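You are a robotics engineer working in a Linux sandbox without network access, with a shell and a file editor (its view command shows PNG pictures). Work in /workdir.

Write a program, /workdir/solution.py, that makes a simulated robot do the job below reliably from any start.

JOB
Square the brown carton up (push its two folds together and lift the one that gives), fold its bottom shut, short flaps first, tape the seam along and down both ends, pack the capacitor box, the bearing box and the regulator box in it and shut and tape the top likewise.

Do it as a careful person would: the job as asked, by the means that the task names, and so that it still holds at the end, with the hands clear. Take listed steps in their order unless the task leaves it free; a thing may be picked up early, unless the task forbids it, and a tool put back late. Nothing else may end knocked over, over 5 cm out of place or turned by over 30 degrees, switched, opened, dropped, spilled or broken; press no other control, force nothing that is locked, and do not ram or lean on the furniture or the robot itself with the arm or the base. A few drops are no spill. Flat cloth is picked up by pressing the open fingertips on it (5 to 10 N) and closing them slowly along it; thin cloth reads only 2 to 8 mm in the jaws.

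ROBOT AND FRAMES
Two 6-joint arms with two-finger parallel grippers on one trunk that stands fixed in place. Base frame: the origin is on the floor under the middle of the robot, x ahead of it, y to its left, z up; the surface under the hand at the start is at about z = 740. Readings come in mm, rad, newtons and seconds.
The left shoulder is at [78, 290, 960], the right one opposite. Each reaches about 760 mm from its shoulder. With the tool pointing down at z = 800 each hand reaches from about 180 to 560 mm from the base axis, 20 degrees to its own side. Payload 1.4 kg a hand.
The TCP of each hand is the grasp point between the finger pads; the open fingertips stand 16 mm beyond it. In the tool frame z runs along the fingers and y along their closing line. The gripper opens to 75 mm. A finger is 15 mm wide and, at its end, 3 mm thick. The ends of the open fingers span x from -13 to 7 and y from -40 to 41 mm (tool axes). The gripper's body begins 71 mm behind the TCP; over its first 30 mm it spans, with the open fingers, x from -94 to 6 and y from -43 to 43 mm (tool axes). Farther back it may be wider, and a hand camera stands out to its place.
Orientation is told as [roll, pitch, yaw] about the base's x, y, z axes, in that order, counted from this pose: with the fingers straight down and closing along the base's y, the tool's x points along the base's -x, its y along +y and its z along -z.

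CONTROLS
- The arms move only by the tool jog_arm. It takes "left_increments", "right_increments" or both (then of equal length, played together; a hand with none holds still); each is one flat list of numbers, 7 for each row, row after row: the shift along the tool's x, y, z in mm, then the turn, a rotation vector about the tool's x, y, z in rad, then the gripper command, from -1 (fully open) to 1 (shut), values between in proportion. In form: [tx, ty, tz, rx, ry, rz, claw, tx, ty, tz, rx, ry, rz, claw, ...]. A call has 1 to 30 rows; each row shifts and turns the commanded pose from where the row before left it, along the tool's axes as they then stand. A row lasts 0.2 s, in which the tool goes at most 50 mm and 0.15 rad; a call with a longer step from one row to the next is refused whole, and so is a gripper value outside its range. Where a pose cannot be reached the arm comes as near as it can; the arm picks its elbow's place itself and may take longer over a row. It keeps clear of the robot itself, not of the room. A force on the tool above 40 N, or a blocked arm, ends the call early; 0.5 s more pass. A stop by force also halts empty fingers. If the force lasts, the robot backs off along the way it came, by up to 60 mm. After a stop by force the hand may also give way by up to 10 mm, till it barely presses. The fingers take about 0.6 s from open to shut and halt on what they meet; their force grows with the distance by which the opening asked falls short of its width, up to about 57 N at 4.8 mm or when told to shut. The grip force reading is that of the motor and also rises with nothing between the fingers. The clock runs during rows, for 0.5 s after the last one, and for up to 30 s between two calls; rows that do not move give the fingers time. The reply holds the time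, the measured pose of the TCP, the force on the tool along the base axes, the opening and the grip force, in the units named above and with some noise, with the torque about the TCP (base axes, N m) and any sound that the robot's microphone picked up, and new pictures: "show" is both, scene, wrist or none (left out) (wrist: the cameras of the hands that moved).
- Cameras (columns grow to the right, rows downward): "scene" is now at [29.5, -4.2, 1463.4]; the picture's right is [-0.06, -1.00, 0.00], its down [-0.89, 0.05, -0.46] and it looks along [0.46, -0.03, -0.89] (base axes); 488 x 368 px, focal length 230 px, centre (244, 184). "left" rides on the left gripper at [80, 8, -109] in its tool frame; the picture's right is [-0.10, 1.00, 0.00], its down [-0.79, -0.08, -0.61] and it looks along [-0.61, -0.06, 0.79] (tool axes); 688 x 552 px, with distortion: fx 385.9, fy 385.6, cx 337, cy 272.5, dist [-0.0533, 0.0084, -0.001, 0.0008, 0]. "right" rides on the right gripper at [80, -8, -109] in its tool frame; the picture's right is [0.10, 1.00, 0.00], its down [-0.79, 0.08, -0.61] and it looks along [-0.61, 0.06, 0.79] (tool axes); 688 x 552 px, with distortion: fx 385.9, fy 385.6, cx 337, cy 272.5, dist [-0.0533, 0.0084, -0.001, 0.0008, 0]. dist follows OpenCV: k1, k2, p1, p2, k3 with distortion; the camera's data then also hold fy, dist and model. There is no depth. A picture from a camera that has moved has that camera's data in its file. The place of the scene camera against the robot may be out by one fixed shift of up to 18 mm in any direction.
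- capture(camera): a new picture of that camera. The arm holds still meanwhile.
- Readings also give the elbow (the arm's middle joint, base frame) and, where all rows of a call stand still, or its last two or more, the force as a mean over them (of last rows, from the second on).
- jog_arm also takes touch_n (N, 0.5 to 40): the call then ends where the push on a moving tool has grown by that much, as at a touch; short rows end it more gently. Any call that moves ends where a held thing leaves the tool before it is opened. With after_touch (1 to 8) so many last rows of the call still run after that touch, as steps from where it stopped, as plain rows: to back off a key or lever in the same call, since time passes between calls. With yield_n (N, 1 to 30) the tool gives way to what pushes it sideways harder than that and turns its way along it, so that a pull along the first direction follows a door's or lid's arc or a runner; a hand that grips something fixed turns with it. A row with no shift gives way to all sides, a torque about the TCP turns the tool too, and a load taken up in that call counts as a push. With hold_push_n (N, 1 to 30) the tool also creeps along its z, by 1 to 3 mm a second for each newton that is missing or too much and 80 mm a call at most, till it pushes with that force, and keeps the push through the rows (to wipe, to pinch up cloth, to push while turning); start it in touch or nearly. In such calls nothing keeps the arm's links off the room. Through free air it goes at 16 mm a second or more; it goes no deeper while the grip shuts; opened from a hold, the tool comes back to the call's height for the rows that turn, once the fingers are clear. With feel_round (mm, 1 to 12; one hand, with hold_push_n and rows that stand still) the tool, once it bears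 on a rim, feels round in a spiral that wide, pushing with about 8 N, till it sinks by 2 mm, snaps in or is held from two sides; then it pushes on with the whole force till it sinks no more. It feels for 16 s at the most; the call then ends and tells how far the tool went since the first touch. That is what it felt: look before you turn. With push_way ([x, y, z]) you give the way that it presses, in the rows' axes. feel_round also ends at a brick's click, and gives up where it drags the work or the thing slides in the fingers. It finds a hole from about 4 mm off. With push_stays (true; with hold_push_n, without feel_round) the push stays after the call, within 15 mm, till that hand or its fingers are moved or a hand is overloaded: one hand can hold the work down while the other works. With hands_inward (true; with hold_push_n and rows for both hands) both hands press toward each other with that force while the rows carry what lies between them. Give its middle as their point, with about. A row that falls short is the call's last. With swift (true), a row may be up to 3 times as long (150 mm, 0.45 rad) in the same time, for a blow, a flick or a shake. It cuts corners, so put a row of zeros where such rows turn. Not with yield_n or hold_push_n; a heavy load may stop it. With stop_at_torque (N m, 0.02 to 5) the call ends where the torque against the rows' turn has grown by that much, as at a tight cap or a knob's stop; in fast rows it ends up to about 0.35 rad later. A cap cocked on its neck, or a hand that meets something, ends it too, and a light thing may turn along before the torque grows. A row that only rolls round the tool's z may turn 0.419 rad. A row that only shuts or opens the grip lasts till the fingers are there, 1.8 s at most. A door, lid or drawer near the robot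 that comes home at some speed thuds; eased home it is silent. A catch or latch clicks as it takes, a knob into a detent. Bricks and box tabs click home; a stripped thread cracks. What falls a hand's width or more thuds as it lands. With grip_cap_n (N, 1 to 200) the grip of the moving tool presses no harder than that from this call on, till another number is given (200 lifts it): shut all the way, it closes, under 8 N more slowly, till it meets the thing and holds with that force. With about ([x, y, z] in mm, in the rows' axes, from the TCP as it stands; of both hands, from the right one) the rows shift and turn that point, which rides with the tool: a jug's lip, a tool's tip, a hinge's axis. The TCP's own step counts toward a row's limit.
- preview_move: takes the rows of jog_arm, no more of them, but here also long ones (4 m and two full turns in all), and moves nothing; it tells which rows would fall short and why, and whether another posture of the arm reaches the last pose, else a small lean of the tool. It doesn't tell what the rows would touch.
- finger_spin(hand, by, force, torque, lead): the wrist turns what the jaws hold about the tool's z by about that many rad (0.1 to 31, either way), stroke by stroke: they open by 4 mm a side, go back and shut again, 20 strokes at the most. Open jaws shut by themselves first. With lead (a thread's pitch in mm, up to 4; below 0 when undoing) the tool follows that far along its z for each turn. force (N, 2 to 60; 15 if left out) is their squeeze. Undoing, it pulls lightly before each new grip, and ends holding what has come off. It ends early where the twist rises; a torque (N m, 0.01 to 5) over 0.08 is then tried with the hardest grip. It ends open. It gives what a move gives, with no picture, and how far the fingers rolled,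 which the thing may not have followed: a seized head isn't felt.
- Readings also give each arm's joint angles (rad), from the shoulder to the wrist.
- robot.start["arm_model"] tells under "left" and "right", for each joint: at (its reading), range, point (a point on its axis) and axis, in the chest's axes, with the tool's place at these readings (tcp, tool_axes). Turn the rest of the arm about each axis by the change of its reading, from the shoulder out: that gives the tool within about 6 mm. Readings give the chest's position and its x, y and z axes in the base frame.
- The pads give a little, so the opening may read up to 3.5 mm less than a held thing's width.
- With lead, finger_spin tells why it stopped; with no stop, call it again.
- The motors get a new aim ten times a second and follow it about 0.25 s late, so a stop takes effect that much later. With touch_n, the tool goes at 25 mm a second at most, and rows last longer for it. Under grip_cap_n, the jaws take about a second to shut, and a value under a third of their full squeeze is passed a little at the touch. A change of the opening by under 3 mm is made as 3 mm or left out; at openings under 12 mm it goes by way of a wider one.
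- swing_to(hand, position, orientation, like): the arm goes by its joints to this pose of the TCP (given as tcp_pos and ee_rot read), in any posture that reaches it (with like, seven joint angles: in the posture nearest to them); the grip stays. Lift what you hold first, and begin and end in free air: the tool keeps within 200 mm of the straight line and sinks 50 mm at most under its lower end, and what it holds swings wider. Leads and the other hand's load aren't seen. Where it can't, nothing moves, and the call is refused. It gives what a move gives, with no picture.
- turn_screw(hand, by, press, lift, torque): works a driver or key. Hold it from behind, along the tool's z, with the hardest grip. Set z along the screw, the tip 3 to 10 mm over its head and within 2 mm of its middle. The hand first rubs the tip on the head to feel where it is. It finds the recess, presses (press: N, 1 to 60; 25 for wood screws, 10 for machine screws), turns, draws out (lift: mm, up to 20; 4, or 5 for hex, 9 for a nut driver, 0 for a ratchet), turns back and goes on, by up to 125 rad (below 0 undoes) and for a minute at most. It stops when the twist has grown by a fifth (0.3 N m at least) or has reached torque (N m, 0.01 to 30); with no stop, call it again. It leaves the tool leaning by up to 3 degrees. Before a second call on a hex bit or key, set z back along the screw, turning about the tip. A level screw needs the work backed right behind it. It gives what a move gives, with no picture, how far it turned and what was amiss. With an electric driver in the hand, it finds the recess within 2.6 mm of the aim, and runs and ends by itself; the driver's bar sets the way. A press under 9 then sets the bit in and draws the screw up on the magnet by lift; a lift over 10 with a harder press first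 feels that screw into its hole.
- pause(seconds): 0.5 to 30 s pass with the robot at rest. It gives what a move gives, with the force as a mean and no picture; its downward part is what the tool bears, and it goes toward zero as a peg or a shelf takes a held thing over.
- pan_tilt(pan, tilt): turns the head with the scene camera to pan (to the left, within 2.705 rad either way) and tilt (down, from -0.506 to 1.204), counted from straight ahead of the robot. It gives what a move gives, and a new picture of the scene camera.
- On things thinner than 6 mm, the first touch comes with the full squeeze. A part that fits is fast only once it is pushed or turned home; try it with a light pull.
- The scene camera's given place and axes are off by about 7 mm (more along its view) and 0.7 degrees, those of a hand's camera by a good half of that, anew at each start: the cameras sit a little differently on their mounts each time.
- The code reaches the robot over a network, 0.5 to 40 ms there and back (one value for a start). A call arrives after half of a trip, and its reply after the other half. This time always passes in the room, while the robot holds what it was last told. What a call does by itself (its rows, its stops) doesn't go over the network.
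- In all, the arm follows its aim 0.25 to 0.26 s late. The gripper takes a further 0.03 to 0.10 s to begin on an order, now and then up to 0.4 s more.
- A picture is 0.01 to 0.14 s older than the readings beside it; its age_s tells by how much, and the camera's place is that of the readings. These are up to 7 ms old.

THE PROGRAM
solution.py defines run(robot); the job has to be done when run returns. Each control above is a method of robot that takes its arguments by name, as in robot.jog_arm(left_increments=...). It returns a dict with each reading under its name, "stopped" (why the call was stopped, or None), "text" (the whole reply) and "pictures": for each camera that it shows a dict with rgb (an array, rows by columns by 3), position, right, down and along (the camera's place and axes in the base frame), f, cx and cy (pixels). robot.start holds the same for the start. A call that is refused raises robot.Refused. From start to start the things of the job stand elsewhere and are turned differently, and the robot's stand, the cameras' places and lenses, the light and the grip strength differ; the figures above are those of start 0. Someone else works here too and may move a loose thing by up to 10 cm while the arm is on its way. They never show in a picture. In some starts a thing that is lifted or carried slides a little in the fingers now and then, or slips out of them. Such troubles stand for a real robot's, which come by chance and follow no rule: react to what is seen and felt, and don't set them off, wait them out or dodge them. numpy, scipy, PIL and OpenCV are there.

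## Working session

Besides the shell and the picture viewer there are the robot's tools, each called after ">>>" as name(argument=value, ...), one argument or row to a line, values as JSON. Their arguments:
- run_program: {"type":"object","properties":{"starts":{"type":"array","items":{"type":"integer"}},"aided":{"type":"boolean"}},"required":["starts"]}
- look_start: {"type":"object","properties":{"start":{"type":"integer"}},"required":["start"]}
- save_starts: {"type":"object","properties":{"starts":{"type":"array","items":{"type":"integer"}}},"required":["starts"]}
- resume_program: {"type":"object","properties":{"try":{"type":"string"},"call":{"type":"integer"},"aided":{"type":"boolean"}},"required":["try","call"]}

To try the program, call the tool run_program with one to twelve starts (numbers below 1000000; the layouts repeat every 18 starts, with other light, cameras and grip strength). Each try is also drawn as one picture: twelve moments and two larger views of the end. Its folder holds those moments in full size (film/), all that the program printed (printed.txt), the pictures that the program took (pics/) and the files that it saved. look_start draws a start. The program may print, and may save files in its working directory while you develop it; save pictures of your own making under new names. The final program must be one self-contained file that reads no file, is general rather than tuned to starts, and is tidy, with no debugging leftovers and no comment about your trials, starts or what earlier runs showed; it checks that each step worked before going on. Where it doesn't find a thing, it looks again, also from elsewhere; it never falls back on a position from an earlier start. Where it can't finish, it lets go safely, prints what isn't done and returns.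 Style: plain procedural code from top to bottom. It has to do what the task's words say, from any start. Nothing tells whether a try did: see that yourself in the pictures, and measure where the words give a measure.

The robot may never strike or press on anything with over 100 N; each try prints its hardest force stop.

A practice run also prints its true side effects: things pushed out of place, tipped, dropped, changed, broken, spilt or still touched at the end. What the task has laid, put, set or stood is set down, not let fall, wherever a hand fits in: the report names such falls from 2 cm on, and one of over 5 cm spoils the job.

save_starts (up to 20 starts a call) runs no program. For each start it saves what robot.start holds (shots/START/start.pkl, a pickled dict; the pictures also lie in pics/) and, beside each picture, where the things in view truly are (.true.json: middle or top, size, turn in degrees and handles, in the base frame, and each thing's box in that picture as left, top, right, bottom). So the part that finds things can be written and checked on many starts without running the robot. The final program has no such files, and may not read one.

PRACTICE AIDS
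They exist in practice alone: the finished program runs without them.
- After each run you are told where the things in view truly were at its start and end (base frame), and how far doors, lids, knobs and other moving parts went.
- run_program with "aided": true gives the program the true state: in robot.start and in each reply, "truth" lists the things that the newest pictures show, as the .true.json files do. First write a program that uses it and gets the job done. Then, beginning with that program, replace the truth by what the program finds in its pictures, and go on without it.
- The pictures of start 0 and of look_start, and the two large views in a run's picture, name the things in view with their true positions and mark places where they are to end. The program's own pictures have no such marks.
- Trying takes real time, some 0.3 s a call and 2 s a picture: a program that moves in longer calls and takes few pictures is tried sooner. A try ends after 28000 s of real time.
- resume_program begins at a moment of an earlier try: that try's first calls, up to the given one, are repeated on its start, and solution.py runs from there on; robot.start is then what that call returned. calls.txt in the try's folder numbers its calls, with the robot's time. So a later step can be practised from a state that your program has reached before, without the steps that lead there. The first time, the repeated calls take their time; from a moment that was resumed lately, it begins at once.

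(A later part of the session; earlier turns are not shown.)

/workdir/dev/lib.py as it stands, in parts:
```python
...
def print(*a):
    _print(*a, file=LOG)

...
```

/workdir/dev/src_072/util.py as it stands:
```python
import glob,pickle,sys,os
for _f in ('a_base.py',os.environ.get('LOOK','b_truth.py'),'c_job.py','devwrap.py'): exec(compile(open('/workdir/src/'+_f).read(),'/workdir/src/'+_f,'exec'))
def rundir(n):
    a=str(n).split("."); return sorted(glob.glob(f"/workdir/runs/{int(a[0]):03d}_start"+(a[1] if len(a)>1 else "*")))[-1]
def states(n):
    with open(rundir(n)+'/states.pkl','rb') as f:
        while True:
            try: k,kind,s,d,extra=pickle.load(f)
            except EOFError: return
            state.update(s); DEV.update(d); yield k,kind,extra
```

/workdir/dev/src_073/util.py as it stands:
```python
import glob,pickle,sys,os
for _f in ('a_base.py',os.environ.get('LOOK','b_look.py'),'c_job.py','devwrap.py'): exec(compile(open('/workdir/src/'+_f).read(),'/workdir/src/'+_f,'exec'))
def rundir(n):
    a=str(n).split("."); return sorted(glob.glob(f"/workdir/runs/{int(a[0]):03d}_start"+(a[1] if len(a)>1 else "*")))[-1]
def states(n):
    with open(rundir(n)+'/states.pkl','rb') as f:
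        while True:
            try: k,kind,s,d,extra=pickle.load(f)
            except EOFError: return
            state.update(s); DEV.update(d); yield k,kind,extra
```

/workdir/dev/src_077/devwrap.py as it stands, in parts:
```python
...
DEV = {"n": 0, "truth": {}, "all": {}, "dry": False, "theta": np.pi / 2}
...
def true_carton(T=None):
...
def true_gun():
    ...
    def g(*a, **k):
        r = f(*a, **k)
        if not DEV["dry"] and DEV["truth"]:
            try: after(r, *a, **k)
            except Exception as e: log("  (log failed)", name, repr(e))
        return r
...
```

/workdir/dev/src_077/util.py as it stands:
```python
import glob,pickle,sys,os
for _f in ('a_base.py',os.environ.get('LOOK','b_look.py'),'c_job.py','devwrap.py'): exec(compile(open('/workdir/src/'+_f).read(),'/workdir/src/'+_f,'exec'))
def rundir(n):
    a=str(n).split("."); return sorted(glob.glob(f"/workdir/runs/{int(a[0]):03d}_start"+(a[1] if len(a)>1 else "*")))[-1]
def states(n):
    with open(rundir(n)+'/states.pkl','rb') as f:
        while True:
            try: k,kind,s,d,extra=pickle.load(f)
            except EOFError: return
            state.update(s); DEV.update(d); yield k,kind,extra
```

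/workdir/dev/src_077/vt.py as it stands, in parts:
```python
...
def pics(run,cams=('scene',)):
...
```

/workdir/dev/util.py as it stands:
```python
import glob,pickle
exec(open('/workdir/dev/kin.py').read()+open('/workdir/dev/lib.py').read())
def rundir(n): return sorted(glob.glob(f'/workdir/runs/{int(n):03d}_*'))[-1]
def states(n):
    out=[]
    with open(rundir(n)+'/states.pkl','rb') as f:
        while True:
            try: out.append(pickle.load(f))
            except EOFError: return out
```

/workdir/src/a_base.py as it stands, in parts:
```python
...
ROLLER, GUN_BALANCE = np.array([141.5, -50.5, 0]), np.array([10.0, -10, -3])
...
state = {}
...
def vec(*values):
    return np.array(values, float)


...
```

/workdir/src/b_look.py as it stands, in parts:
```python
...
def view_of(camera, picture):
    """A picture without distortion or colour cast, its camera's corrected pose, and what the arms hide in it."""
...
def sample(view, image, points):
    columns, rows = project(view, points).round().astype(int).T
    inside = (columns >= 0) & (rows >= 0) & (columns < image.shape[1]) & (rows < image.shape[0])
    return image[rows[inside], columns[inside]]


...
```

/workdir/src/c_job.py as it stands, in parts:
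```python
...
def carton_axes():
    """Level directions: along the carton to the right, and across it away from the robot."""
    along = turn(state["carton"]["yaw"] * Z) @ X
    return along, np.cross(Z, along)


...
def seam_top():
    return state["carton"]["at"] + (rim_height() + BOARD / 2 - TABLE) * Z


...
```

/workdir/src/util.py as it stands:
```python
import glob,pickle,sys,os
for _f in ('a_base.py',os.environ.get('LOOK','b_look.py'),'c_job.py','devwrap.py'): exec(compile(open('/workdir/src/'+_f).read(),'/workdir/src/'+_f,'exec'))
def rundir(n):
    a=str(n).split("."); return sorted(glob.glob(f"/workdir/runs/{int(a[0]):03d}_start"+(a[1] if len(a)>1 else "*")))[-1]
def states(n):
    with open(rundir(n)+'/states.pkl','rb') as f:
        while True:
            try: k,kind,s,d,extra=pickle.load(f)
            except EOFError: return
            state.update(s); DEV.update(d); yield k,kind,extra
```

```bash
cd /workdir/src; ../s 085 | cut -c1-200; python3 /tmp/st.py 85
```

```text
#### 085_start48
 v capacitor box 38 f386 [-8 14 3] (75, 36, 36)
 293 tape [32 32 32 32 33 32 31 33 31 31 44 37 26] [384 -256]
 ## 503 ['heard: snap, rip']
 548 !! the near end wall was missed | w=88 tb=90 tf=81 tl=91 tr=95 [430 -241 793] yaw -79
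 ## 549 ['the left forearm leant on something, up to 6 N']
 ## 550 ['the left forearm leant on something, up to 9 N']
 ## 596 ['heard: snap, rip']
 ## 633 ['heard: snap, rip']
 646 tape [5 6 31 31 32 31 30 31 31 30 31 22 22] [407 -268]
 646 !! the tape does not run from end to end | w=87 tb=90 tf=88 tl=91 tr=95 [407 -268 793] yaw -57
 ## 672 ['heard: snap, rip']
 ## 709 ['heard: snap, rip']
 717 tape [33 30 30 31 32 31 32 30 31 29 30 22 21] [407 -268]
 731 == put the tape gun back t=1078 real=1334
 741 == end t=1093 real=1347
#### 085_start51
 34 !! a box is still in the way | w=2 [356 -69 746] yaw -85
 48 !! a box is still in the way | w=2 [357 -69 746] yaw -85
 329 tape [34 33 32 33 30 32 33 31 30 27 49 32 26] [404 -259]
 ## 410 ['the left forearm leant on something, up to 4 N']
 ## 411 ['the left forearm leant on something, up to 4 N']
 ## 542 ['heard: snap, rip']
 ## 615 ['heard: thud']
 619 tape [19 22 6 1 22 8 -2 -2 0 2 4 22 19] [327 331]
 619 !! the tape does not run from end to end | w=88 tb=38 tf=-17 tl=95 tr=95 [327 331 858] yaw 17 tilt [-29 56 -15]
 655 !! the carton did not come along | w=88 tb=39 tf=-15 tl=94 [435 -225 796] yaw 34 tilt [0 87 -3]
 670 !! the left hand cannot reach [568 -130 897] | w=88 tb=39 tf=-15 tl=94 [435 -225 796] yaw 34 tilt [0 87 -3]
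leaned_into_reach:144 < poker:794 < station:903 < lead_carton:907 < slide_carton:917 < tape_seam:1380 < attempt:1513 RuntimeError('the left hand cannot reach [568 -130 897]')
 670 failed | w=88 tb=39 tf=-15 tl=94 [435 -225 796] yaw 34 tilt [0 87 -3]
#### 085_start53
 ## 236 ['heard: snap, rip']
 247 tape [2 11 32 31 32 30 33 32 31 32 36 28 28] [420 -262]
 247 !! the tape does not run from end to end | w=87 bb=90 bf=90 bl=98 br=95 [420 -262 866] yaw -53
 312 tape [31 31 29 32 33 31 30 33 31 33 37 31 25] [422 -265]
 ## 394 ['the left forearm leant on something, up to 5 N']
 ## 395 ['the left forearm leant on something, up to 5 N']
 ## 396 ['the left forearm leant on something, up to 4 N']
 ## 525 ['heard: snap, rip']
 569 tape [31 29 30 32 32 32 28 31 31 28 32 23 21] [416 -259]
 583 == put the tape gun back t=884 real=1113 | w=87 tl=95 [429 -70 793] yaw -86
 593 == end t=901 real=1126 | w=87 tl=95 [429 -70 793] yaw -86
#### 085_start54
 236 tape [32 32 32 32 32 32 32 32 32 31 48 26 27] [408 -261]
 268 !! the carton does not stand | w=87 [348 -6 792] yaw -75
 ## 282 ["right hand out of reach, approached as far as the arm can: row 1 (row 1: the arm would meet the robot's body; short by 6.0 mm and 0.0 rad)"]
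 282 !! a move fell short | w=87 [349 -7 792] yaw -75
 ## 296 ["right hand out of reach, approached as far as the arm can: row 1 (row 1: the arm would meet the robot's body; short by 7.0 mm and 0.0 rad)"]
 296 !! a move fell short | w=87 [349 -7 792] yaw -75
require:314 < move:249 < stand_up:872 < attempt:1513 RuntimeError('a move fell short')
 296 failed | w=87 [349 -7 792] yaw -75
#### 085_start55
 ## 235 ['heard: snap, rip']
 252 tape [30 2 13 31 33 33 32 32 33 30 33 28 26] [406 -258]
 252 !! the tape does not run from end to end | w=89 bb=90 bf=90 bl=92 br=98 [406 -258 866] yaw -52
 ## 311 ['heard: snap, rip']
 326 tape [31 4 6 32 32 33 32 32 32 31 34 31 27] [409 -260]
 326 !! the tape does not run from end to end | w=89 bb=90 bf=90 bl=92 [409 -260 866] yaw -50
 ## 385 ['heard: snap, rip']
 397 tape [29 3 8 33 34 33 33 33 32 31 32 31 25] [407 -252]
 397 !! the tape does not run from end to end | w=89 bb=90 bf=90 bl=92 [407 -252 866] yaw -48
require:314 < tape_seam:1392 < attempt:1513 RuntimeError('the tape does not run from end to end')
 397 failed | w=89 bb=90 bf=90 bl=92 [407 -252 866] yaw -48
#### 085_start56
 224 tape [32 33 33 33 33 33 31 32 32 32 40 29 24] [408 -264]
 263 !! the capacitor box was missed | w=88 [362 -20 792] yaw -68
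 ## 454 ['heard: snap, rip']
 ## 484 ['heard: snap, rip, snap, rip, snap, rip, snap, rip']
 492 tape [32 31 30 30 30 29 30 30 31 30 34 28 25] [412 -263]
 506 == put the tape gun back t=770 real=925
 516 == end t=786 real=939
#### 085_start57
 276 tape [32 32 34 32 33 31 33 31 30 32 40 33 29] [406 -262]
 ## 487 ['heard: snap, rip']
 ## 516 ['heard: snap, rip']
 528 tape [1 14 32 32 31 29 30 31 30 28 31 22 21] [409 -260]
 528 !! the tape does not run from end to end | w=87 tb=90 tf=90 tl=92 tr=95 [409 -260 792] yaw -53
 ## 553 ['heard: snap, rip']
 596 tape [32 33 31 31 30 31 30 33 32 29 31 26 22] [409 -260]
 610 == put the tape gun back t=902 real=1157 | w=87 tl=92 [434 -71 792] yaw -90
 ## 617 ["right hand out of reach, approached as far as the arm can: row 1 (row 1: the arm can't take that pose from this posture; short by 0.0 mm and 0.052 rad)"]
 617 !! a move fell short | w=87 tl=92 [434 -71 792] yaw -90
 629 == end t=925 real=1174 | w=87 tl=92 [434 -71 792] yaw -90
#### 085_start58
 261 tape [32 30 32 30 29 30 32 28 28 30 38 29 26] [428 -256]
 262 !! what was held slipped out of the fingers | w=87 bb=90 bf=90 bl=95 br=98 [433 -250 866] yaw -47
 v gun 278 f370 [-33 116 17 9] [0.1 1 0 ] [579.0, -512.0, 769.0] 103.0 0
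 v gun 282 f370 [-34 115 17 8] [0.1 1 0 ] [579.0, -512.0, 769.0] 103.0 0
 v gun 286 f370 [-33 116 17 9] [0.1 1 0 ] [579.0, -512.0, 769.0] 103.0 0
 v gun 290 f370 [-35 117 17 9] [0.1 1 0 ] [579.0, -512.0, 769.0] 103.0 0
 v gun 294 f370 [-34 116 17 8] [0.1 1 0 ] [579.0, -512.0, 769.0] 103.0 0
 v gun 298 f370 [-35 121 17 10] [0.1 1 0 ] [579.0, -512.0, 769.0] 103.0 0
 v gun 302 f370 [-35 119 17 9] [0.1 1 0 ] [579.0, -512.0, 769.0] 103.0 0
 v gun 306 f370 [-36 119 17 9] [0.1 1 0 ] [579.0, -512.0, 769.0] 103.0 0
 309 !! the tape gun does not come to its place | w=87 bb=90 bf=90 bl=95 br=98 [430 -247 866] yaw -47
 v gun 321 f370 [-38 122 17 9] [0.1 1 0 ] [579.0, -512.0, 769.0] 103.0 0
 v gun 325 f370 [-38 122 17 9] [0.1 1 0 ] [579.0, -512.0, 769.0] 103.0 0
 v gun 329 f370 [-37 123 17 10] [0.1 1 0 ] [579.0, -512.0, 769.0] 103.0 0
 v gun 333 f370 [-38 124 17 9] [0.1 1 0 ] [579.0, -512.0, 769.0] 103.0 0
 v gun 337 f370 [-40 125 17 9] [0.1 1 0 ] [579.0, -512.0, 769.0] 103.0 0
 v gun 341 f370 [-40 127 17 9] [0.1 1 0 ] [579.0, -512.0, 769.0] 103.0 0
 v gun 345 f370 [-40 125 17 9] [0.1 1 0 ] [579.0, -512.0, 769.0] 103.0 0
 v gun 349 f370 [-40 125 17 9] [0.1 1 0 ] [579.0, -512.0, 769.0] 103.0 0
 v gun 353 f370 [-40 127 17 9] [0.1 1 0 ] [579.0, -512.0, 769.0] 103.0 0
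 356 !! the tape gun does not come to its place | w=87 bb=90 bf=90 bl=95 br=98 [424 -238 866] yaw -48
bring_gun:1131 < rest_gun:1200 < attempt:1513 RuntimeError('the tape gun does not come to its place')
 356 failed | w=87 bb=90 bf=90 bl=95 br=98 [424 -238 866] yaw -48
085 48 243 corner  89>102 lat far   3/ -0 35:   8/  6 -52:  12/  9 -68:   4/  7 -102:  -6/ -4 wall [-2, 3, 5, 5] snap []
085 48 500 corner 109> 99 lat far  -0/ -2 35:  -6/ -8 -52: -51/-56 -68: -61/-58 -102: -50/-58 wall [] snap [503, 504, 522]
085 48 593 corner  83> 99 lat far   3/  1 35:   8/  7 -52:   3/  1 -68:   2/  7 -102:   4/  9 wall [5, 8, 12, 12] snap [596, 597, 633]
085 48 668 corner  95>100 lat far   3/  1 35:  -1/ -1 -52:   5/  3 -68:   5/ 10 -102:  -8/ -3 wall [-6, 0, 13, 12, 13] snap [672, 710, 711]
085 51 279 corner  94>102 lat far   4/ -5 35:   3/ -6 -52:   7/ -7 -68:   3/-12 -102:  11/ -2 wall [-8, -6, 8, 10, 9] snap []
085 51 537 corner 109>100 lat far   6/ -2 35:   9/ -2 -52:  47/ 41 -68:  57/ 55 -102:  46/ 44 wall [28, 34, 37, 59, 59, 54, 54, 52] snap [542, 558]
085 53 202 corner  93>106 lat far   3/ -1 35:  -1/ -2 -52:   2/  3 -68:   5/  5 -102:   2/  4 wall [-1, 0, 8, 8, 10] snap [236]
085 53 268 corner  95>106 lat far   1/ -3 35:  -1/ -4 -52:   4/  3 -68:   6/  4 -102:   1/ -0 wall [-5, 5, 8, 7] snap []
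085 53 520 corner  95>103 lat far   2/ -3 35:  -1/ -3 -52:   1/ -2 -68:   3/  3 -102:  -0/ -3 wall [-8, -5, 2, 4, 6] snap [525]
085 54 189 corner  91>102 lat far  10/  3 35:  13/ 12 -52:  11/ 14 -68:  14/ 12 -102:   9/  7 wall [8, 7, 7, 7] snap []
085 55 203 corner  92>102 lat far -10/  4 35: -11/ -1 -52:  -6/ -3 -68:  -6/  2 -102:  -7/  3 wall [9, 9, 9, 10] snap [235, 236]
085 55 274 corner  93>106 lat far  -9/  2 35: -11/ -3 -52:  -6/ -5 -68:  -5/ -0 -102:  -4/  4 wall [9, 9, 13, 13] snap [311]
085 55 347 corner  95>123 lat far  -8/  4 35: -15/ -6 -52:  -8/ -6 -68:  -7/ -2 -102:   2/  9 wall [12, 18, 17, 17] snap [385]
085 56 182 corner  90>103 lat far   8/  4 35:   5/  5 -52:   4/  7 -68:  10/ 12 -102:   3/  7 wall [-10, -7, 4, 5, 5] snap []
085 56 449 corner  89>100 lat far   5/  1 35:   4/  3 -52:   4/  6 -68:  10/ 11 -102:    -    wall [-1, 1, 6, 5] snap [454, 485, 486]
085 57 233 corner  94>104 lat far   2/  2 35:   0/  2 -52:   4/  7 -68:   5/  8 -102:  -2/  1 wall [0, 1, 5, 6] snap []
085 57 483 corner  90>102 lat far   2/ -0 35:   1/  1 -52:   2/  2 -68:   5/  4 -102:  -2/ -1 wall [0, 1, 4, 5] snap [487, 516]
085 57 549 corner  88>100 lat far   3/  1 35:  -1/ -1 -52:   2/  1 -68:   4/  6 -102:   0/  1 wall [-2, 4, 6, 6] snap [553, 554]
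085 58 213 corner  93>106 lat far  -9/  8 35: -11/  7 -52:  -9/  5 -68:  -4/ 11 -102: -13/ -0 wall [3, 1, 11, 11] snap []
```

```bash
cd /workdir/src; ./rl 085.55 222 240; ../l 085.55 | grep "sighted roller" | cut -c1-40; echo; ./rl 085.53 221 238;  echo; ./rl 085.57 502 518; ../l 085 | grep "sighted roller" | sed 's/|.*roller/ /'
```

```text
 222 [-30 16 9 -1 5] [-1 3 -1] rip [406 -258] r [-46 -7 17] 7 t [-36 -1 12]
 223 [-52 16 14 -0 5] [-1 2 -1] rip [406 -258] r [-63 -6 17] 12 t [-51 -3 12]
 224 [-58 16 28 0 5] [-1 1 -1] [406 -258] r [-70 -6 15] 26 t [-55 -3 12]
 225 [-63 16 41 0 5] [-1 3 -1] [406 -258] r [-76 -10 10] 39 t [-59 -5 12]
 226 [-68 16 54 0 5] [-1 3 -1] [406 -258] r [-82 -6 4] 51 t [-65 2 13]
 228 [-78 4 54 0 4] [-1 1 -1] [406 -258] r [-89 -3 3] 51 t [-71 5 12]
 229 [-86 4 54 0 4] [-1 0 -1] [406 -258] r [-96 -5 2] 52 t [-78 3 12]
 230 [-94 4 54 0 4] [-1 1 -1] [406 -258] r [-102 -7 1] 52 t [-85 2 12]
 231 [-102 4 54 0 4] [-1 3 -1] [406 -258] r [-107 -7 0] 53 t [-88 3 13]
 232 [-110 4 54 0 4] [-1 3 -1] [406 -258] r [-115 -6 -0] 53 t [-96 4 12]
 233 [-118 4 54 0 4] [-1 2 -1] [406 -258] r [-123 -5 -1] 53 t [-104 5 12]
 234 [-126 4 54 0 4] [-1 1 -1] [406 -258] r [-139 -3 -7] 51 t [-119 6 6]
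 235 [-134 -25 60 0 0] [3 -2 -4] snap, rip [406 -258] r [-144 -2 -20] 58 t [-128 8 -6]
 236 [-134 -25 60 0 0] [6 -3 -4] snap, rip [406 -258] r [-143 -3 -24] 58 t [-127 9 -9]
 237 [-137 -25 60 3 0] [6 -3 -4] rip [406 -258] r [-140 -5 -25] 58 t [-126 9 -8]
 238 [-135 -31 60 5 0] [6 -3 -6] [407 -258] r [-140 -6 -28] 58 t [-126 9 -10]
 239 [-134 -42 60 5 0] [6 -3 -6] rip [407 -258] r [-140 -6 -41] 58 t [-126 9 -24]
 240 [-134 -54 60 5 0] [6 -3 -6] [407 -258] r [-140 -5 -54] 58 t [-127 10 -37]
 227 sighted roller -0.19 0.92 | w=89 bb
 301 sighted roller -1.81 1.46 | w=89 bb
 374 sighted roller -9.69 0.35 | w=89 bb

 221 [-58 11 28 0 5] [-2 -3 1] [415 -262] r [-55 8 14] 27 t [-63 8 12]
 222 [-63 11 41 0 5] [-2 -4 1] [415 -262] r [-61 6 15] 40 t [-67 5 13]
 223 [-68 11 54 0 5] [-2 -6 1] [415 -262] r [-66 5 16] 52 t [-70 5 13]
 225 [-78 16 54 0 4] [-2 -3 1] [415 -262] r [-73 -1 17] 53 t [-78 -0 12]
 226 [-86 16 54 0 4] [-2 -1 1] [415 -262] r [-78 -1 17] 54 t [-83 1 13]
 227 [-94 16 54 0 4] [-2 1 1] [415 -262] r [-85 -0 17] 54 t [-91 1 12]
 228 [-102 16 54 0 4] [-2 1 1] [415 -262] r [-92 2 17] 54 t [-97 4 13]
 229 [-110 16 54 0 4] [-2 1 1] [415 -262] r [-101 3 17] 54 t [-106 5 12]
 230 [-118 16 54 0 4] [-2 -1 1] [415 -262] r [-117 5 10] 52 t [-122 7 4]
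 231 [-126 16 54 0 4] [-2 -3 1] [415 -262] r [-129 5 1] 51 t [-135 7 -5]
 232 [-136 -13 60 0 0] [1 -3 -4] [415 -262] r [-132 3 -6] 59 t [-137 6 -14]
 233 [-136 -13 60 0 0] [1 -2 -4] [415 -262] r [-128 1 -11] 59 t [-135 4 -19]
 234 [-134 -13 60 3 0] [1 0 -8] [416 -262] r [-120 -4 -7] 61 t [-126 -1 -15]
 235 [-134 -13 60 3 0] [1 2 -10] [416 -262] r [-120 -2 -10] 60 t [-126 0 -18]
 236 [-125 -19 60 5 0] [1 1 -8] snap, rip [416 -262] r [-118 5 -21] 59 t [-125 8 -27]
 237 [-123 -30 60 5 0] [1 -0 -7] [416 -262] r [-118 6 -31] 58 t [-126 8 -37]
 238 [-123 -42 60 5 0] [1 -1 -7] rip [416 -262] r [-118 6 -42] 58 t [-126 10 -48]

 502 [-30 9 9 -1 5] [-3 2 -1] rip [409 -260] r [-36 2 8] 7 t [-41 1 12]
 503 [-52 9 14 -0 5] [-3 2 -1] rip [409 -260] r [-54 2 9] 13 t [-58 2 12]
 504 [-58 9 28 0 5] [-3 0 -1] [409 -260] r [-58 5 11] 27 t [-63 4 13]
 505 [-63 9 41 0 5] [-3 -2 -1] [409 -260] r [-62 6 12] 40 t [-66 6 13]
 506 [-68 9 54 0 5] [-3 -4 -1] [409 -260] r [-69 5 12] 53 t [-72 4 14]
 508 [-78 12 54 0 4] [-3 -4 -1] [409 -260] r [-77 -0 12] 53 t [-80 0 13]
 509 [-86 12 54 0 4] [-3 -2 -1] [409 -260] r [-84 -2 12] 53 t [-86 -2 14]
 510 [-94 12 54 0 4] [-3 0 -1] [409 -260] r [-89 -3 12] 54 t [-92 -4 12]
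 511 [-102 12 54 0 4] [-3 1 -1] [409 -260] r [-96 -2 13] 54 t [-99 -1 12]
 512 [-110 12 54 0 4] [-3 1 -1] [409 -260] r [-107 1 11] 54 t [-109 1 12]
 513 [-118 12 54 0 4] [-3 -1 -1] [409 -260] r [-123 2 2] 51 t [-126 3 1]
 514 [-129 -17 60 0 0] [1 1 -4] [409 -260] r [-127 -2 -13] 59 t [-129 -0 -13]
 515 [-129 -17 60 0 0] [4 1 -6] [409 -260] r [-126 0 -14] 59 t [-130 1 -14]
 516 [-131 -17 60 3 0] [4 2 -6] snap, rip [409 -260] r [-123 -1 -17] 60 t [-126 -0 -15]
 517 [-128 -23 60 5 0] [4 1 -7] rip [409 -260] r [-122 1 -22] 59 t [-127 1 -22]
 518 [-127 -34 60 5 0] [4 1 -6] [409 -260] r [-122 1 -35] 59 t [-127 4 -35]
 271 sighted roller 10.57 -2.27   [-65 4 20] lean 52 true [-68 7 13]
 533 sighted roller -38.94 -1.53   [-28 -61 13] lean 52 true [-24 -58 14]
 621 sighted roller 2.59 0.17   [-72 2 15] lean 52 true [-69 7 15]
 692 sighted roller 9.07 2.1   [-81 5 7] lean 52 true [-73 10 15]
 304 sighted roller -11.14 -1.8   [-66 3 10] lean 52 true [-72 -12 16]
 576 sighted roller 7.15 3.43   [-68 57 15] lean 52 true [-71 55 18]
 224 sighted roller 2.45 1.57   [-66 5 17] lean 52 true [-70 5 13]
 291 sighted roller 4.24 3.58   [-62 6 19] lean 53 true [-68 4 14]
 545 sighted roller 3.88 2.76   [-67 3 16] lean 53 true [-70 3 13]
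 218 sighted roller 7.81 3.74   [-69 14 16] lean 53 true [-85 12 12]
 227 sighted roller -0.19 0.92   [-82 -6 4] lean 51 true [-65 2 13]
 301 sighted roller -1.81 1.46   [-81 -5 5] lean 51 true [-62 -0 12]
 374 sighted roller -9.69 0.35   [-71 -7 7] lean 51 true [-53 -2 13]
 205 sighted roller 11.94 3.3   [-80 11 7] lean 53 true [-89 12 12]
 475 sighted roller 9.13 4.17   [-83 10 4] lean 53 true [-89 10 14]
 255 sighted roller 7.48 1.37   [-68 5 13] lean 53 true [-72 8 13]
 507 sighted roller 4.79 2.79   [-69 5 12] lean 53 true [-72 4 14]
 574 sighted roller 4.58 2.03   [-71 4 11] lean 53 true [-73 6 13]
 240 sighted roller 7.93 4.17   [-85 -4 5] lean 51 true [-72 11 13]
```

```bash
cd /workdir/src; cat > /tmp/f.py <<'E'
exec(open('/workdir/src/util.py').read())
def true_roller():
    c,C,th=true_carton(); B=np.array([C[:,0],np.cross(Z,C[:,0]),Z]); g=true_gun()
    G=B@g[1]
    return B@(g[0]+g[1]@ROLLER-c-52*Z), np.degrees([np.arctan2(G[0,0],-G[2,0]),np.arcsin(G[0,2]),np.arcsin(G[2,2])])
for run in sys.argv[1:]:
    line=[];last=None
    for k,kind,extra in states(run):
        if kind=='jog_arm' and 'gun in hand' in state and DEV['step'].startswith('tape') and true_gun() and true_carton():
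            t,a=true_roller()
            if -112<t[0]<-45 and 8<t[2]<20 and a[0]>42:
                if not line: line=[f'{run} {k} {a.round()}']
                line.append('%d:%.1f'%(t[0],state['reading']['right_ft_force'][2]+5.5))
            elif line: print(*line); line=[]
E
python3 /tmp/f.py 82.45 82.48 82.50 82.52 85.48 85.53 85.54 85.55 85.56 85.57 85.58
cd ../runs; python3 -c "
import cv2,numpy as np
L=['085_start55/c0252','085_start55/c0326','085_start53/c0247','085_start57/c0528','085_start48/c0646']
cv2.imwrite('/tmp/s.png',np.hstack([cv2.resize(cv2.imread(l+'_scene.png')[115:235,255:385],None,fx=3,fy=3,interpolation=cv2.INTER_CUBIC) for l in L]))"
```

```text
82.45 282 [52. -0. -1.] -88:6.3 -89:6.3 -97:1.8 -101:4.6 -108:5.0
82.45 537 [49. -1. -2.] -92:8.2 -99:3.4 -109:3.0
82.48 237 [55. -2. -3.] -64:7.6 -72:2.6 -79:3.6 -86:4.1 -93:4.3 -103:4.4
82.50 236 [42. -1. -1.] -61:5.7 -65:6.4 -72:5.1 -78:6.2 -83:4.1 -91:4.8 -98:4.6 -104:2.8
82.50 559 [45. -3. -4.] -61:4.2 -68:6.3 -74:6.3 -79:6.7 -84:4.7 -91:6.9 -99:7.1 -110:4.2
82.52 206 [52. -2. -4.] -79:7.4 -85:3.6 -93:3.8 -100:4.9 -111:5.8
82.52 469 [51. -4. -5.] -78:9.7 -83:5.2 -83:5.7 -86:5.3 -89:5.0 -98:4.2 -107:4.7
85.48 270 [53. -3. -4.] -67:10.0 -72:3.4 -79:3.9 -85:2.6 -94:4.1 -103:4.4 -109:4.8
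85.48 540 [58. 13.  0.] -56:1.4 -72:3.2 -87:2.0 -92:1.9 -92:3.1 -94:3.5 -97:2.2
85.48 620 [54. -2. -5.] -68:6.7 -74:3.4 -76:2.5 -78:3.2 -77:4.1 -83:4.0 -96:4.3 -106:4.3
85.48 690 [44. -3. -4.] -67:6.8 -72:4.6 -79:4.2 -83:4.9 -86:4.3 -91:5.9 -98:5.2 -107:5.9
85.53 223 [53.  0. -2.] -70:8.1 -78:2.8 -83:2.3 -91:3.5 -96:5.3 -106:3.2
85.53 290 [53. -0. -3.] -68:7.8 -79:3.6 -84:3.8 -89:4.4 -96:5.4 -104:4.2
85.53 544 [53.  1. -3.] -69:8.7 -76:3.6 -82:4.5 -88:5.0 -100:4.0 -108:5.4
85.54 217 [51. -1. -5.] -84:7.9 -91:3.9 -92:3.1 -98:4.7 -105:4.7
85.55 225 [42. -1. -1.] -58:5.3 -64:4.2 -71:5.8 -77:3.7 -84:4.1 -88:3.4 -96:3.3 -104:1.6
85.55 299 [42. -2. -1.] -51:3.9 -62:3.5 -65:4.8 -70:1.9 -75:5.0 -83:3.0 -89:1.2 -97:3.0 -106:2.3
85.55 372 [42. -3. -1.] -47:6.6 -52:3.7 -58:5.7 -64:3.9 -70:3.2 -74:3.7 -83:2.8 -92:2.5 -102:2.9 -108:2.8
85.56 204 [54. -2. -4.] -89:5.5 -97:3.2 -103:2.9
85.56 474 [55. -3. -6.] -90:6.0 -99:5.2 -110:4.7
85.57 254 [53. -2. -2.] -72:7.1 -79:4.4 -85:3.6 -92:3.0 -99:2.7 -107:4.1
85.57 506 [54. -2. -4.] -71:7.2 -80:4.0 -86:4.2 -91:3.5 -98:5.0 -109:4.9
85.57 573 [54. -3. -5.] -73:7.5 -82:2.1 -88:5.1 -96:3.4 -103:3.7
85.58 237 [43. -1. -2.] -62:3.1 -73:4.1 -72:1.9 -76:5.7 -81:3.9 -85:1.7 -92:3.4 -98:4.2 -108:1.5
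```

View /tmp/s.png

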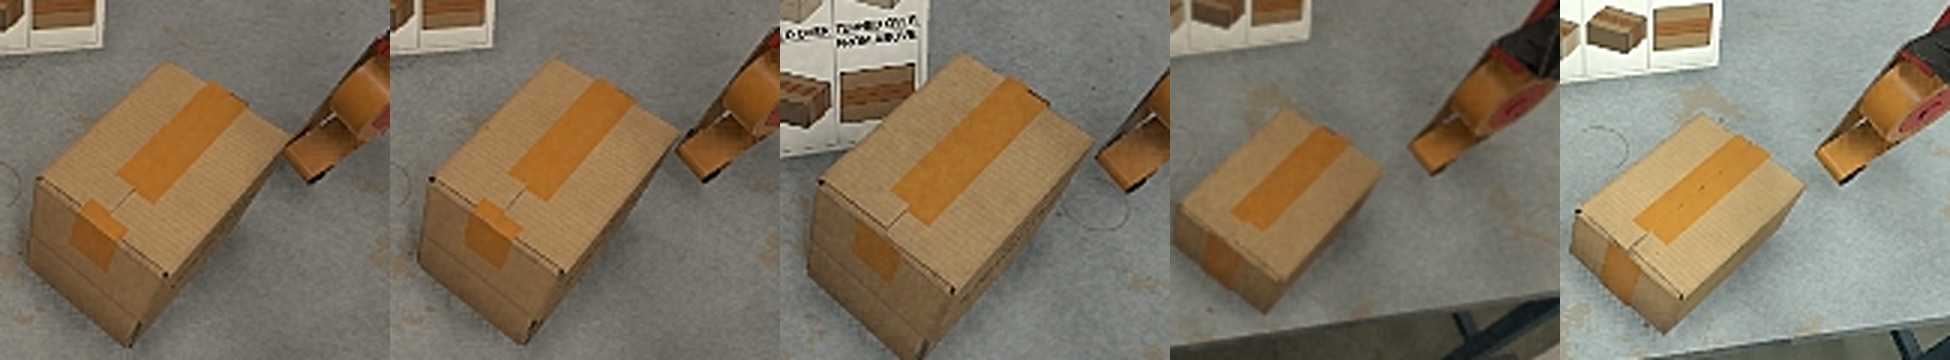

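```bash
cd /workdir/src; cat > /tmp/g.py <<'E'
exec(open('/workdir/src/vt.py').read())
for run,ks in (('85.55',(252,326,397)),('85.53',(247,)),('85.57',(528,)),('85.48',(646,)),('83',(267,)),('82.48',range(255,262))):
    for k,c,p in pics(run):
        if k in ks:
            v=view_of(c,p); (a,b),top=carton_axes(),seam_top()
            line=vec(*[top+s*a for s in range(-20,-115,-3)])
            d=sample(v,v['hsv'][...,1],line+10*b)-sample(v,v['hsv'][...,1],line-50*b)
            print(run,k,[s for s,x in zip(range(-20,-115,-3),d) if x<.16])
E
python3 /tmp/g.py; ./rl 085.55 294 312; ./rl 085.55 366 386
```

```text
85.55 252 [-59, -62, -65, -68, -71, -74, -77, -80, -83, -86, -89, -92]
85.55 326 [-56, -59, -62, -65, -68, -71, -74, -77, -80, -83, -86, -89, -92]
85.55 397 [-59, -62, -65, -68, -71, -74, -77, -80, -83, -86, -89, -92]
85.53 247 [-77, -80, -83, -86, -89, -92, -95, -98, -101, -104, -107, -110, -113]
85.57 528 [-80, -83, -86, -89, -92, -95, -98, -101, -104, -107, -110, -113]
85.48 646 [-80, -83, -86, -89, -92, -95, -98, -101, -104, -107, -110]
83 267 [-95, -98, -101, -104, -107, -110, -113]
82.48 258 [-86, -89, -92, -95, -98, -101, -104, -107, -110, -113]
82.48 259 [-77, -80, -83, -86, -89, -92, -95, -98, -101, -104, -107, -110, -113]
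 295 [0 18 4 -1 5] [1 0 -0] rip [407 -259] r [-12 -8 18] 2 t [-4 -3 12]
 296 [-30 18 9 -1 5] [1 0 -0] rip [407 -259] r [-42 -8 18] 7 t [-33 -5 12]
 297 [-52 18 14 -0 5] [1 0 -0] rip [407 -259] r [-57 -6 19] 13 t [-47 -5 12]
 298 [-58 18 28 0 5] [1 -0 -0] [407 -259] r [-66 -6 17] 26 t [-51 -6 12]
 299 [-63 18 41 0 5] [1 2 -0] [407 -259] r [-73 -9 11] 39 t [-51 -7 13]
 300 [-68 18 54 0 5] [1 1 -0] [407 -259] r [-81 -5 5] 51 t [-62 -0 12]
 302 [-78 4 54 0 4] [1 -0 -0] [407 -259] r [-85 -1 3] 52 t [-65 4 13]
 303 [-86 4 54 0 4] [1 -0 -0] [407 -259] r [-92 -2 2] 52 t [-71 4 12]
 304 [-94 4 54 0 4] [1 0 -0] [407 -259] r [-96 -3 1] 53 t [-76 4 12]
 305 [-102 4 54 0 4] [1 1 -0] [407 -259] r [-103 -4 1] 54 t [-83 4 12]
 306 [-110 4 54 0 4] [1 1 -0] [407 -259] r [-111 -2 0] 54 t [-89 4 13]
 307 [-118 4 54 0 4] [1 1 -0] [407 -259] r [-119 -2 -0] 53 t [-98 7 13]
 308 [-126 4 54 0 4] [1 0 -0] [407 -259] r [-128 -1 -0] 53 t [-106 7 13]
 309 [-134 4 54 0 4] [1 -1 -0] [407 -259] r [-146 1 -10] 51 t [-124 8 2]
 310 [-142 -25 60 0 0] [3 -2 -3] [407 -259] r [-147 -0 -20] 59 t [-128 9 -5]
 311 [-142 -25 60 3 0] [3 -2 -5] snap, rip [407 -259] r [-142 -2 -21] 60 t [-126 9 -5]
 312 [-137 -31 60 5 0] [3 -1 -6] [410 -259] r [-141 -3 -29] 59 t [-126 9 -11]
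 368 [0 17 4 -1 5] [1 -0 -0] rip [407 -252] r [-7 -12 17] 2 t [-3 -5 12]
 369 [-30 17 9 -1 5] [1 -0 -0] rip [407 -252] r [-36 -9 18] 7 t [-29 -5 12]
 370 [-52 17 14 -0 5] [1 -0 -0] rip [407 -252] r [-52 -8 19] 13 t [-43 -6 12]
 371 [-58 17 28 0 5] [1 -1 -0] [407 -252] r [-58 -7 18] 27 t [-47 -5 12]
 372 [-63 17 41 0 5] [1 0 -0] [407 -252] r [-65 -10 13] 39 t [-48 -8 12]
 373 [-68 17 54 0 5] [1 -0 -0] [407 -252] r [-70 -7 7] 51 t [-53 -2 13]
 375 [-78 6 54 0 4] [1 -1 -0] [407 -252] r [-76 4 6] 52 t [-59 9 13]
 376 [-86 6 54 0 4] [1 -1 -0] [407 -252] r [-83 3 5] 53 t [-64 9 13]
 377 [-94 6 54 0 4] [1 0 -0] [407 -252] r [-89 2 4] 53 t [-71 8 13]
 378 [-102 6 54 0 4] [1 1 -0] [407 -252] r [-95 2 4] 54 t [-75 9 13]
 379 [-110 6 54 0 4] [1 1 -0] [407 -252] r [-103 4 3] 54 t [-84 12 13]
 380 [-118 6 54 0 4] [1 1 -0] [407 -252] r [-112 5 3] 54 t [-93 12 13]
 381 [-126 6 54 0 4] [1 0 -0] [407 -252] r [-122 6 2] 53 t [-102 14 13]
 382 [-134 6 54 0 4] [1 -0 -0] [407 -252] r [-129 6 1] 53 t [-109 13 13]
 383 [-142 6 54 0 4] [1 -1 -0] [407 -252] r [-145 7 -8] 52 t [-124 14 2]
 384 [-149 -23 60 0 0] [3 -3 -3] [407 -252] r [-147 8 -18] 59 t [-129 19 -5]
 385 [-150 -23 60 3 0] [3 -2 -6] snap, rip [407 -252] r [-141 2 -18] 60 t [-125 12 -3]
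 386 [-144 -29 60 5 0] [3 -2 -6] [407 -252] r [-139 5 -27] 59 t [-126 18 -13]
```

```bash
cd /workdir/src; ../l 085.48 | awk '$1>=488 && $1<=499' | cut -c1-150; ./rl 085.48 505 529; ../l 085.51 | awk '$1>=525 && $1<=536' | cut -c1-150; ./rl 085.51 544 570
```

```text
 488 == tape the top t=744 real=839 | w=88 tb=41 tf=47 tl=92 tr=95 [396 -273 793] yaw -57
 492 offset carton left [3 1 -7] [2 2 0] 0.82 [396 -273]
 497 pressed [-6.5 -19.7 3.8] | w=88 tb=74 tf=50 tl=92 tr=95 [397 -273 794] yaw -58
 499 sighted 0.49 | w=88 tb=74 tf=50 tl=92 tr=95 [397 -273 793] yaw -58 roller [148 11 14] lean -10 true [143 10 25]
 505 [121 -20 -7 -4 0] [-3 -5 -3] rip [397 -273] r [128 4 -18] -7 t [129 1 -10]
 506 [121 -12 -4 -2 0] [-3 -5 -5] [397 -273] r [130 4 -10] -3 t [126 3 -2]
 507 [119 -6 -4 -2 0] [-3 -6 -7] [397 -273] r [127 4 -4] -4 t [123 2 4]
 508 [117 0 -4 -2 0] [-3 -6 -6] [397 -273] r [123 3 -2] -4 t [121 1 6]
 509 [115 6 -4 -2 0] [-3 -6 -1] [397 -273] r [123 2 -2] -4 t [122 1 5]
 510 [115 6 -4 -2 0] [-3 -6 3] [397 -273] r [123 0 -1] -3 t [120 -2 7]
 511 [115 6 -4 -2 0] [-3 -5 4] [397 -273] r [125 -1 4] -3 t [122 -1 12]
 512 [113 12 -4 -2 0] [-3 -4 3] [397 -273] r [126 1 12] -3 t [125 -1 20]
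 513 [111 18 -4 -2 0] [-3 -4 0] [397 -273] r [123 2 20] -3 t [121 1 27]
 514 [109 24 -4 -2 0] [-3 -5 -1] [397 -273] r [112 3 25] -5 t [109 2 33]
 515 [107 30 -4 -2 0] [-3 -5 1] [397 -273] r [111 2 25] -5 t [109 -1 32]
 516 [105 36 -4 -2 0] [-3 -4 4] [397 -273] r [111 -1 31] -4 t [109 -2 38]
 517 [102 29 -3 0 5] [-3 5 4] [397 -273] r [105 -11 21] -4 t [99 -12 30]
 518 [102 29 -3 0 5] [-3 11 4] [397 -273] r [102 -6 21] -4 t [98 -7 29]
 519 [102 29 -3 0 5] [-3 15 4] [397 -273] r [100 -5 17] -4 t [95 -6 26]
 520 [88 29 -3 0 5] [-3 14 4] [397 -273] r [89 4 21] -4 t [85 2 28]
 521 [70 22 -1 -1 6] [-3 16 4] [397 -273] r [50 -4 4] -6 t [45 -6 12]
 522 [35 22 0 -1 10] [-3 18 4] snap [397 -273] r [15 -6 4] -5 t [10 -8 12]
 526 [0 9 4 -1 5] [-3 14 4] [430 -241] r [13 -30 7] 2 t [9 -34 12]
 527 [0 9 4 -1 5] [-3 11 4] [430 -241] r [13 -32 7] 2 t [10 -37 12]
 528 [-30 9 9 -1 5] [-3 8 4] [430 -241] r [-10 -43 9] 7 t [-14 -48 12]
 529 [-52 9 14 -0 5] [-3 6 4] [430 -241] r [-21 -51 11] 13 t [-25 -56 12]
 525 == tape the top t=779 real=910 | w=88 tb=43 tf=49 tl=95 tr=96 [425 -265 796] yaw -57 tilt [-0 87 -3]
 529 offset carton left [-2 -0 17] [-10 4 -2] 0.84 [425 -265]
 534 pressed [-2.9 11.2 18.2] | w=88 tb=48 tf=72 tl=95 tr=96 [424 -266 796] yaw -55
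 536 sighted 0.58 | w=88 tb=48 tf=72 tl=95 tr=96 [424 -266 796] yaw -55 roller [150 -4 2] lean -8 true [144 -11 13]
 544 [121 -20 -7 -4 0] [-3 -4 -3] rip [424 -266] r [127 8 -20] -6 t [127 -1 -10]
 545 [121 -12 -4 -2 0] [-3 -5 -2] [424 -266] r [130 9 -16] -3 t [128 -2 -8]
 546 [119 -6 -4 -2 0] [-3 -5 -2] [424 -266] r [130 8 -11] -3 t [126 -3 -2]
 547 [117 0 -4 -2 0] [-3 -5 -2] [424 -266] r [123 7 -4] -4 t [121 -3 5]
 548 [115 6 -4 -2 0] [-3 -4 1] [424 -266] r [113 4 -1] -5 t [110 -6 8]
 549 [113 12 -4 -2 0] [-3 -2 7] [424 -266] r [110 3 -1] -6 t [108 -7 7]
 550 [113 12 -4 -2 0] [-3 0 11] [425 -265] r [110 0 3] -6 t [108 -11 12]
 551 [113 12 -4 -2 0] [-3 2 12] [426 -265] r [111 2 7] -6 t [108 -8 16]
 552 [111 18 -4 -2 0] [-3 2 15] [426 -265] r [111 3 10] -5 t [108 -6 18]
 553 [109 24 -4 -2 0] [-3 2 17] [425 -265] r [112 6 17] -5 t [108 -3 26]
 554 [107 30 -4 -2 0] [-3 3 16] [425 -265] r [112 5 27] -5 t [108 -7 36]
 555 [105 36 -4 -2 0] [-3 4 15] [425 -265] r [112 5 34] -5 t [109 -5 44]
 556 [102 35 -3 0 5] [-3 4 15] [425 -265] r [107 6 38] -3 t [100 -4 48]
 557 [88 35 -3 0 5] [-3 4 15] [425 -265] r [93 7 38] -3 t [87 -4 48]
 558 [70 41 -1 -1 6] [-3 4 15] snap [425 -265] r [91 7 39] 1 t [87 -4 48]
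 559 [35 41 0 -1 10] [-3 3 15] [425 -265] r [61 9 38] 3 t [56 -2 48]
 564 [0 28 4 -1 5] [-3 6 15] [380 -296] r [-12 49 18] 0 t [-15 48 25]
 565 [-30 28 9 -1 5] [-3 9 15] [380 -296] r [-45 45 13] 5 t [-49 42 19]
 566 [-30 28 9 -1 5] [-3 13 15] [380 -296] r [-46 46 13] 5 t [-50 43 20]
 567 [-52 28 14 -0 5] [-3 15 15] [380 -296] r [-61 47 9] 12 t [-64 41 14]
 568 [-58 28 28 0 5] [-3 20 15] [380 -296] r [-60 46 4] 27 t [-65 40 7]
 569 [-58 28 28 0 5] [-3 24 15] [380 -296] r [-61 49 3] 27 t [-65 42 6]
 570 [-63 28 41 0 5] [-3 16 15] [380 -296] r [-65 65 8] 40 t [-68 59 10]
```

```bash
cd /workdir/src; for r in 075 080 081 082 083 085; do ../l $r | grep -B2 " pressed " | grep -v "^--" | sed 's/t=[0-9]* real=[0-9]*//; s/w=[0-9]*//; s/ [tb][lr]=[0-9]*//g; s/\[[0-9]* -[0-9]*\( [0-9]*\)\?\]\( yaw -[0-9]*\)\?\( tilt.*\)\?$//; s/offset carton left//; s/== tape the//' | cut -c1-60 | paste - - - ; done | sed 's/\t/ /g; s/  */ /g'
```

```text
 165 bottom | bb=46 bf=43 tf=2 169 offset left [4 2 5] [3 2 -7] 0.84 174 pressed [-2.2 -0.1 -2 ] | bb=88 bf=90 
 285 gun held [13 1 -0] 290 offset left [5 0 10] [5 2 -4] 0.93 295 pressed [-15.1 -1.7 -1.1] | bb=90 bf=90 
 191 bottom | bb=44 bf=47 195 offset left [1 0 10] [-2 -3 -1] 0.91 200 pressed [-0.4 -3.5 10.9] | bb=90 bf=86 
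 171 bottom | bb=46 bf=43 175 [-1 6 -6] [4 1 1] 0.59 180 pressed [0.9 -1.5 -4.6] | bb=90 bf=90 tf=2 
 v carton 234 inverted [11 -6 0 -0] 235 [3 5 -8] [4 2 0] 0.97 240 pressed [-14.5 -1.9 -4.1] | bb=90 bf=90 tf=2 
 198 bottom | bb=44 bf=45 202 [2 1 7] [-1 -0 -2] 0.89 207 pressed [2.7 -2.4 7.7] | bb=90 bf=90 
 203 bottom | bb=46 bf=41 207 [1 5 -9] [3 2 1] 0.85 212 pressed [3.4 -1.7 -4.4] | bb=88 bf=90 
 199 bottom | bb=45 bf=43 tf=2 203 [-4 2 20] [-5 -2 -0] 0.93 208 pressed [5.3 -2.4 11.9] | bb=88 bf=90 
 445 top | tb=43 tf=45 449 [-3 -1 15] [-4 -0 1] 0.9 454 pressed [1.4 -0 13.4] | tb=90 tf=88 
 495 !! the tape does not run from end to end | tb=90 tf=90 506 [-0 -1 15] [-5 -0 0] 0.99 511 pressed [-13.1 -4 11.8] | tb=90 tf=90 
 552 !! the tape does not run from end to end | tb=90 tf=90 563 [0 -2 15] [-5 -0 0] 0.99 568 pressed [-11.5 -3.8 11.9] | tb=90 tf=90 
 v carton 174 inverted [11 -5 -0 -4] 175 [-2 5 -6] [3 0 0] 0.53 180 pressed [-0.4 -0.5 -5.1] | bb=90 bf=90 
 417 top | tb=41 tf=48 421 [2 3 -6] [3 1 1] 0.73 426 pressed [-1.4 -3.3 -3.7] | tb=90 tf=90 
 477 !! the tape does not run from end to end | tb=90 tf=90 489 [1 2 -6] [3 1 1] 0.97 494 pressed [-20.8 -1.9 -3 ] | tb=90 tf=90 
 544 !! the tape does not run from end to end | tb=90 tf=90 556 [2 3 -5] [2 1 1] 0.98 561 pressed [-19.3 -1.8 -2.9] | tb=90 tf=90 
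 211 bottom | bb=44 bf=46 tf=2 215 [-1 1 6] [-1 -2 -2] 0.84 220 pressed [5.9 -0.9 8 ] | bb=90 bf=89 
 ## 239 ['heard: snap'] 249 [1 1 7] [-2 -1 -3] 0.94 254 pressed [-11 -0.2 6.9] | bb=90 bf=90 
 499 top | tb=45 tf=44 503 [-1 0 8] [-1 -1 -1] 0.84 508 pressed [0 -1.3 8.5] | tb=90 tf=90 
 204 bottom | bb=46 bf=41 208 [0 4 -9] [3 2 1] 0.82 213 pressed [0.1 -4.3 -4.5] | bb=88 bf=90 
 259 !! the tape does not run from end to end | bb=90 bf=90 271 [4 3 -11] [1 2 -1] 0.97 276 pressed [-0.5 -5.4 -5 ] | bb=90 bf=90 
 203 bottom | bb=46 bf=46 207 [-5 -6 12] [-4 1 3] 0.86 212 pressed [9.9 -2.6 15.8] | bb=87 bf=90 
 455 top | tb=41 tf=46 459 [-10 -6 15] [-3 0 3] 0.86 464 pressed [1.9 -3.7 16.5] | tb=90 tf=87 
 ## 484 ['heard: snap'] 494 [-2 -2 13] [-7 3 1] 0.95 499 pressed [-12.8 -4.9 14.5] | tb=90 tf=87 
 ## 519 ['heard: snap'] 529 [-2 -1 13] [-8 3 2] 0.94 534 pressed [-13.8 -4.8 14.3] | tb=90 tf=88 
 239 bottom | bb=46 bf=41 243 [-6 -8 14] [-4 3 1] 0.85 248 pressed [7.6 1.6 12.3] | bb=86 bf=90 
 531 top | tb=41 tf=46 535 [-3 -2 12] [-7 3 -0] 0.81 540 pressed [4.2 -1.9 11.9] | tb=90 tf=87 
 ## 559 ['heard: snap'] 569 [-1 -3 11] [-7 3 -0] 0.95 574 pressed [-10.5 -1.4 10.7] | tb=90 tf=87 
 ## 592 ['heard: snap'] 602 [-2 -1 11] [-7 3 -0] 0.95 607 pressed [-9.9 -2.4 10.9] | tb=90 tf=87 
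 172 bottom | bb=47 bf=42 176 [1 4 -2] [2 1 1] 0.8 181 pressed [0.5 -1.4 -2.7] | bb=88 bf=90 
 434 top | tb=40 tf=48 438 [2 2 -1] [1 2 1] 0.75 443 pressed [0.8 -2.7 -0.3] | tb=90 tf=88 
 189 bottom | bb=45 bf=45 193 [-5 -8 17] [-1 -3 0] 0.91 198 pressed [10.5 -2.8 16.9] | bb=90 bf=90 
 204 bottom | bb=46 bf=41 208 [1 4 -9] [2 2 1] 0.82 213 pressed [-0.9 -3.1 -4.7] | bb=88 bf=90 
 298 gun held [-1 2 -9] 303 [2 3 -9] [3 2 -1] 0.96 308 pressed [-1.6 -4.8 -4.7] | bb=90 bf=90 
 231 bottom | bb=45 bf=41 235 [3 3 -10] [2 2 1] 0.86 240 pressed [-1.9 -1.7 -5.1] | bb=88 bf=90 
 488 top | tb=41 tf=47 492 [3 1 -7] [2 2 0] 0.82 497 pressed [-6.5 -19.7 3.8] | tb=74 tf=50 
 580 gun held [0 2 -9] 585 [2 2 -8] [2 2 0] 0.79 590 pressed [-1.7 1.8 -2.8] | tb=90 tf=87 
 646 !! the tape does not run from end to end | tb=90 tf=88 660 [3 1 -8] [1 2 1] 0.98 665 pressed [-17.7 -0.3 -2.8] | tb=90 tf=88 
 266 gun held 271 [-1 -0 11] [-9 3 -3] 0.86 276 pressed [9.3 -3 12.2] | bb=86 bf=90 
 525 top | tb=43 tf=49 529 [-2 -0 17] [-10 4 -2] 0.84 534 pressed [-2.9 11.2 18.2] | tb=48 tf=72 
 190 bottom | bb=45 bf=45 tb=2 194 [-4 -6 19] [-1 -2 -0] 0.88 199 pressed [8.9 -1.9 16.9] | bb=90 bf=90 
 247 !! the tape does not run from end to end | bb=90 bf=90 260 [-2 -1 22] [-2 -1 -3] 0.98 265 pressed [11 -0 16.8] | bb=90 bf=90 
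 508 top | tb=45 tf=44 512 [-3 -3 16] [-7 1 -1] 0.89 517 pressed [1.4 -1.7 16.9] | tb=90 tf=90 
 177 bottom | bb=44 bf=47 181 [1 -0 7] [-2 -1 -4] 0.86 186 pressed [6.1 -0.3 9.2] | bb=90 bf=88 
 191 bottom | bb=45 bf=44 195 [5 5 -0] [1 0 -1] 0.85 200 pressed [1.7 -2.4 0.5] | bb=88 bf=90 
 252 !! the tape does not run from end to end | bb=90 bf=90 266 [3 2 -0] [1 -1 -1] 0.98 271 pressed [3.2 -4.1 0.3] | bb=90 bf=90 
 326 !! the tape does not run from end to end | bb=90 bf=90 339 [4 3 -0] [1 -1 -2] 0.98 344 pressed [2.6 -2.6 -0 ] | bb=90 bf=90 
 170 bottom | bb=46 bf=43 tf=2 174 [5 3 3] [2 1 -6] 0.77 179 pressed [1.1 0.8 -1.7] | bb=88 bf=90 
 437 top | tb=42 tf=45 441 [2 1 -1] [-0 1 -1] 0.83 446 pressed [1.9 -0.7 0.1] | tb=90 tf=88 
 v carton 222 inverted [5 -6 -1 -8] 225 [-3 5 0] [-1 1 -3] 0.8 230 pressed [1.5 -1.6 2.8] | bb=90 bf=89 
 471 top | tb=45 tf=44 475 [0 0 2] [-1 2 -2] 0.86 480 pressed [-2 -2.7 4 ] | tb=90 tf=90 
 528 !! the tape does not run from end to end | tb=90 tf=90 541 [1 0 1] [-2 2 -1] 0.99 546 pressed [-15.3 -0.5 3.5] | tb=90 tf=90 
 201 bottom | bb=43 bf=46 205 [2 2 9] [-2 -4 -1] 0.75 210 pressed [8.8 -5.4 12.3] | bb=90 bf=86 
```

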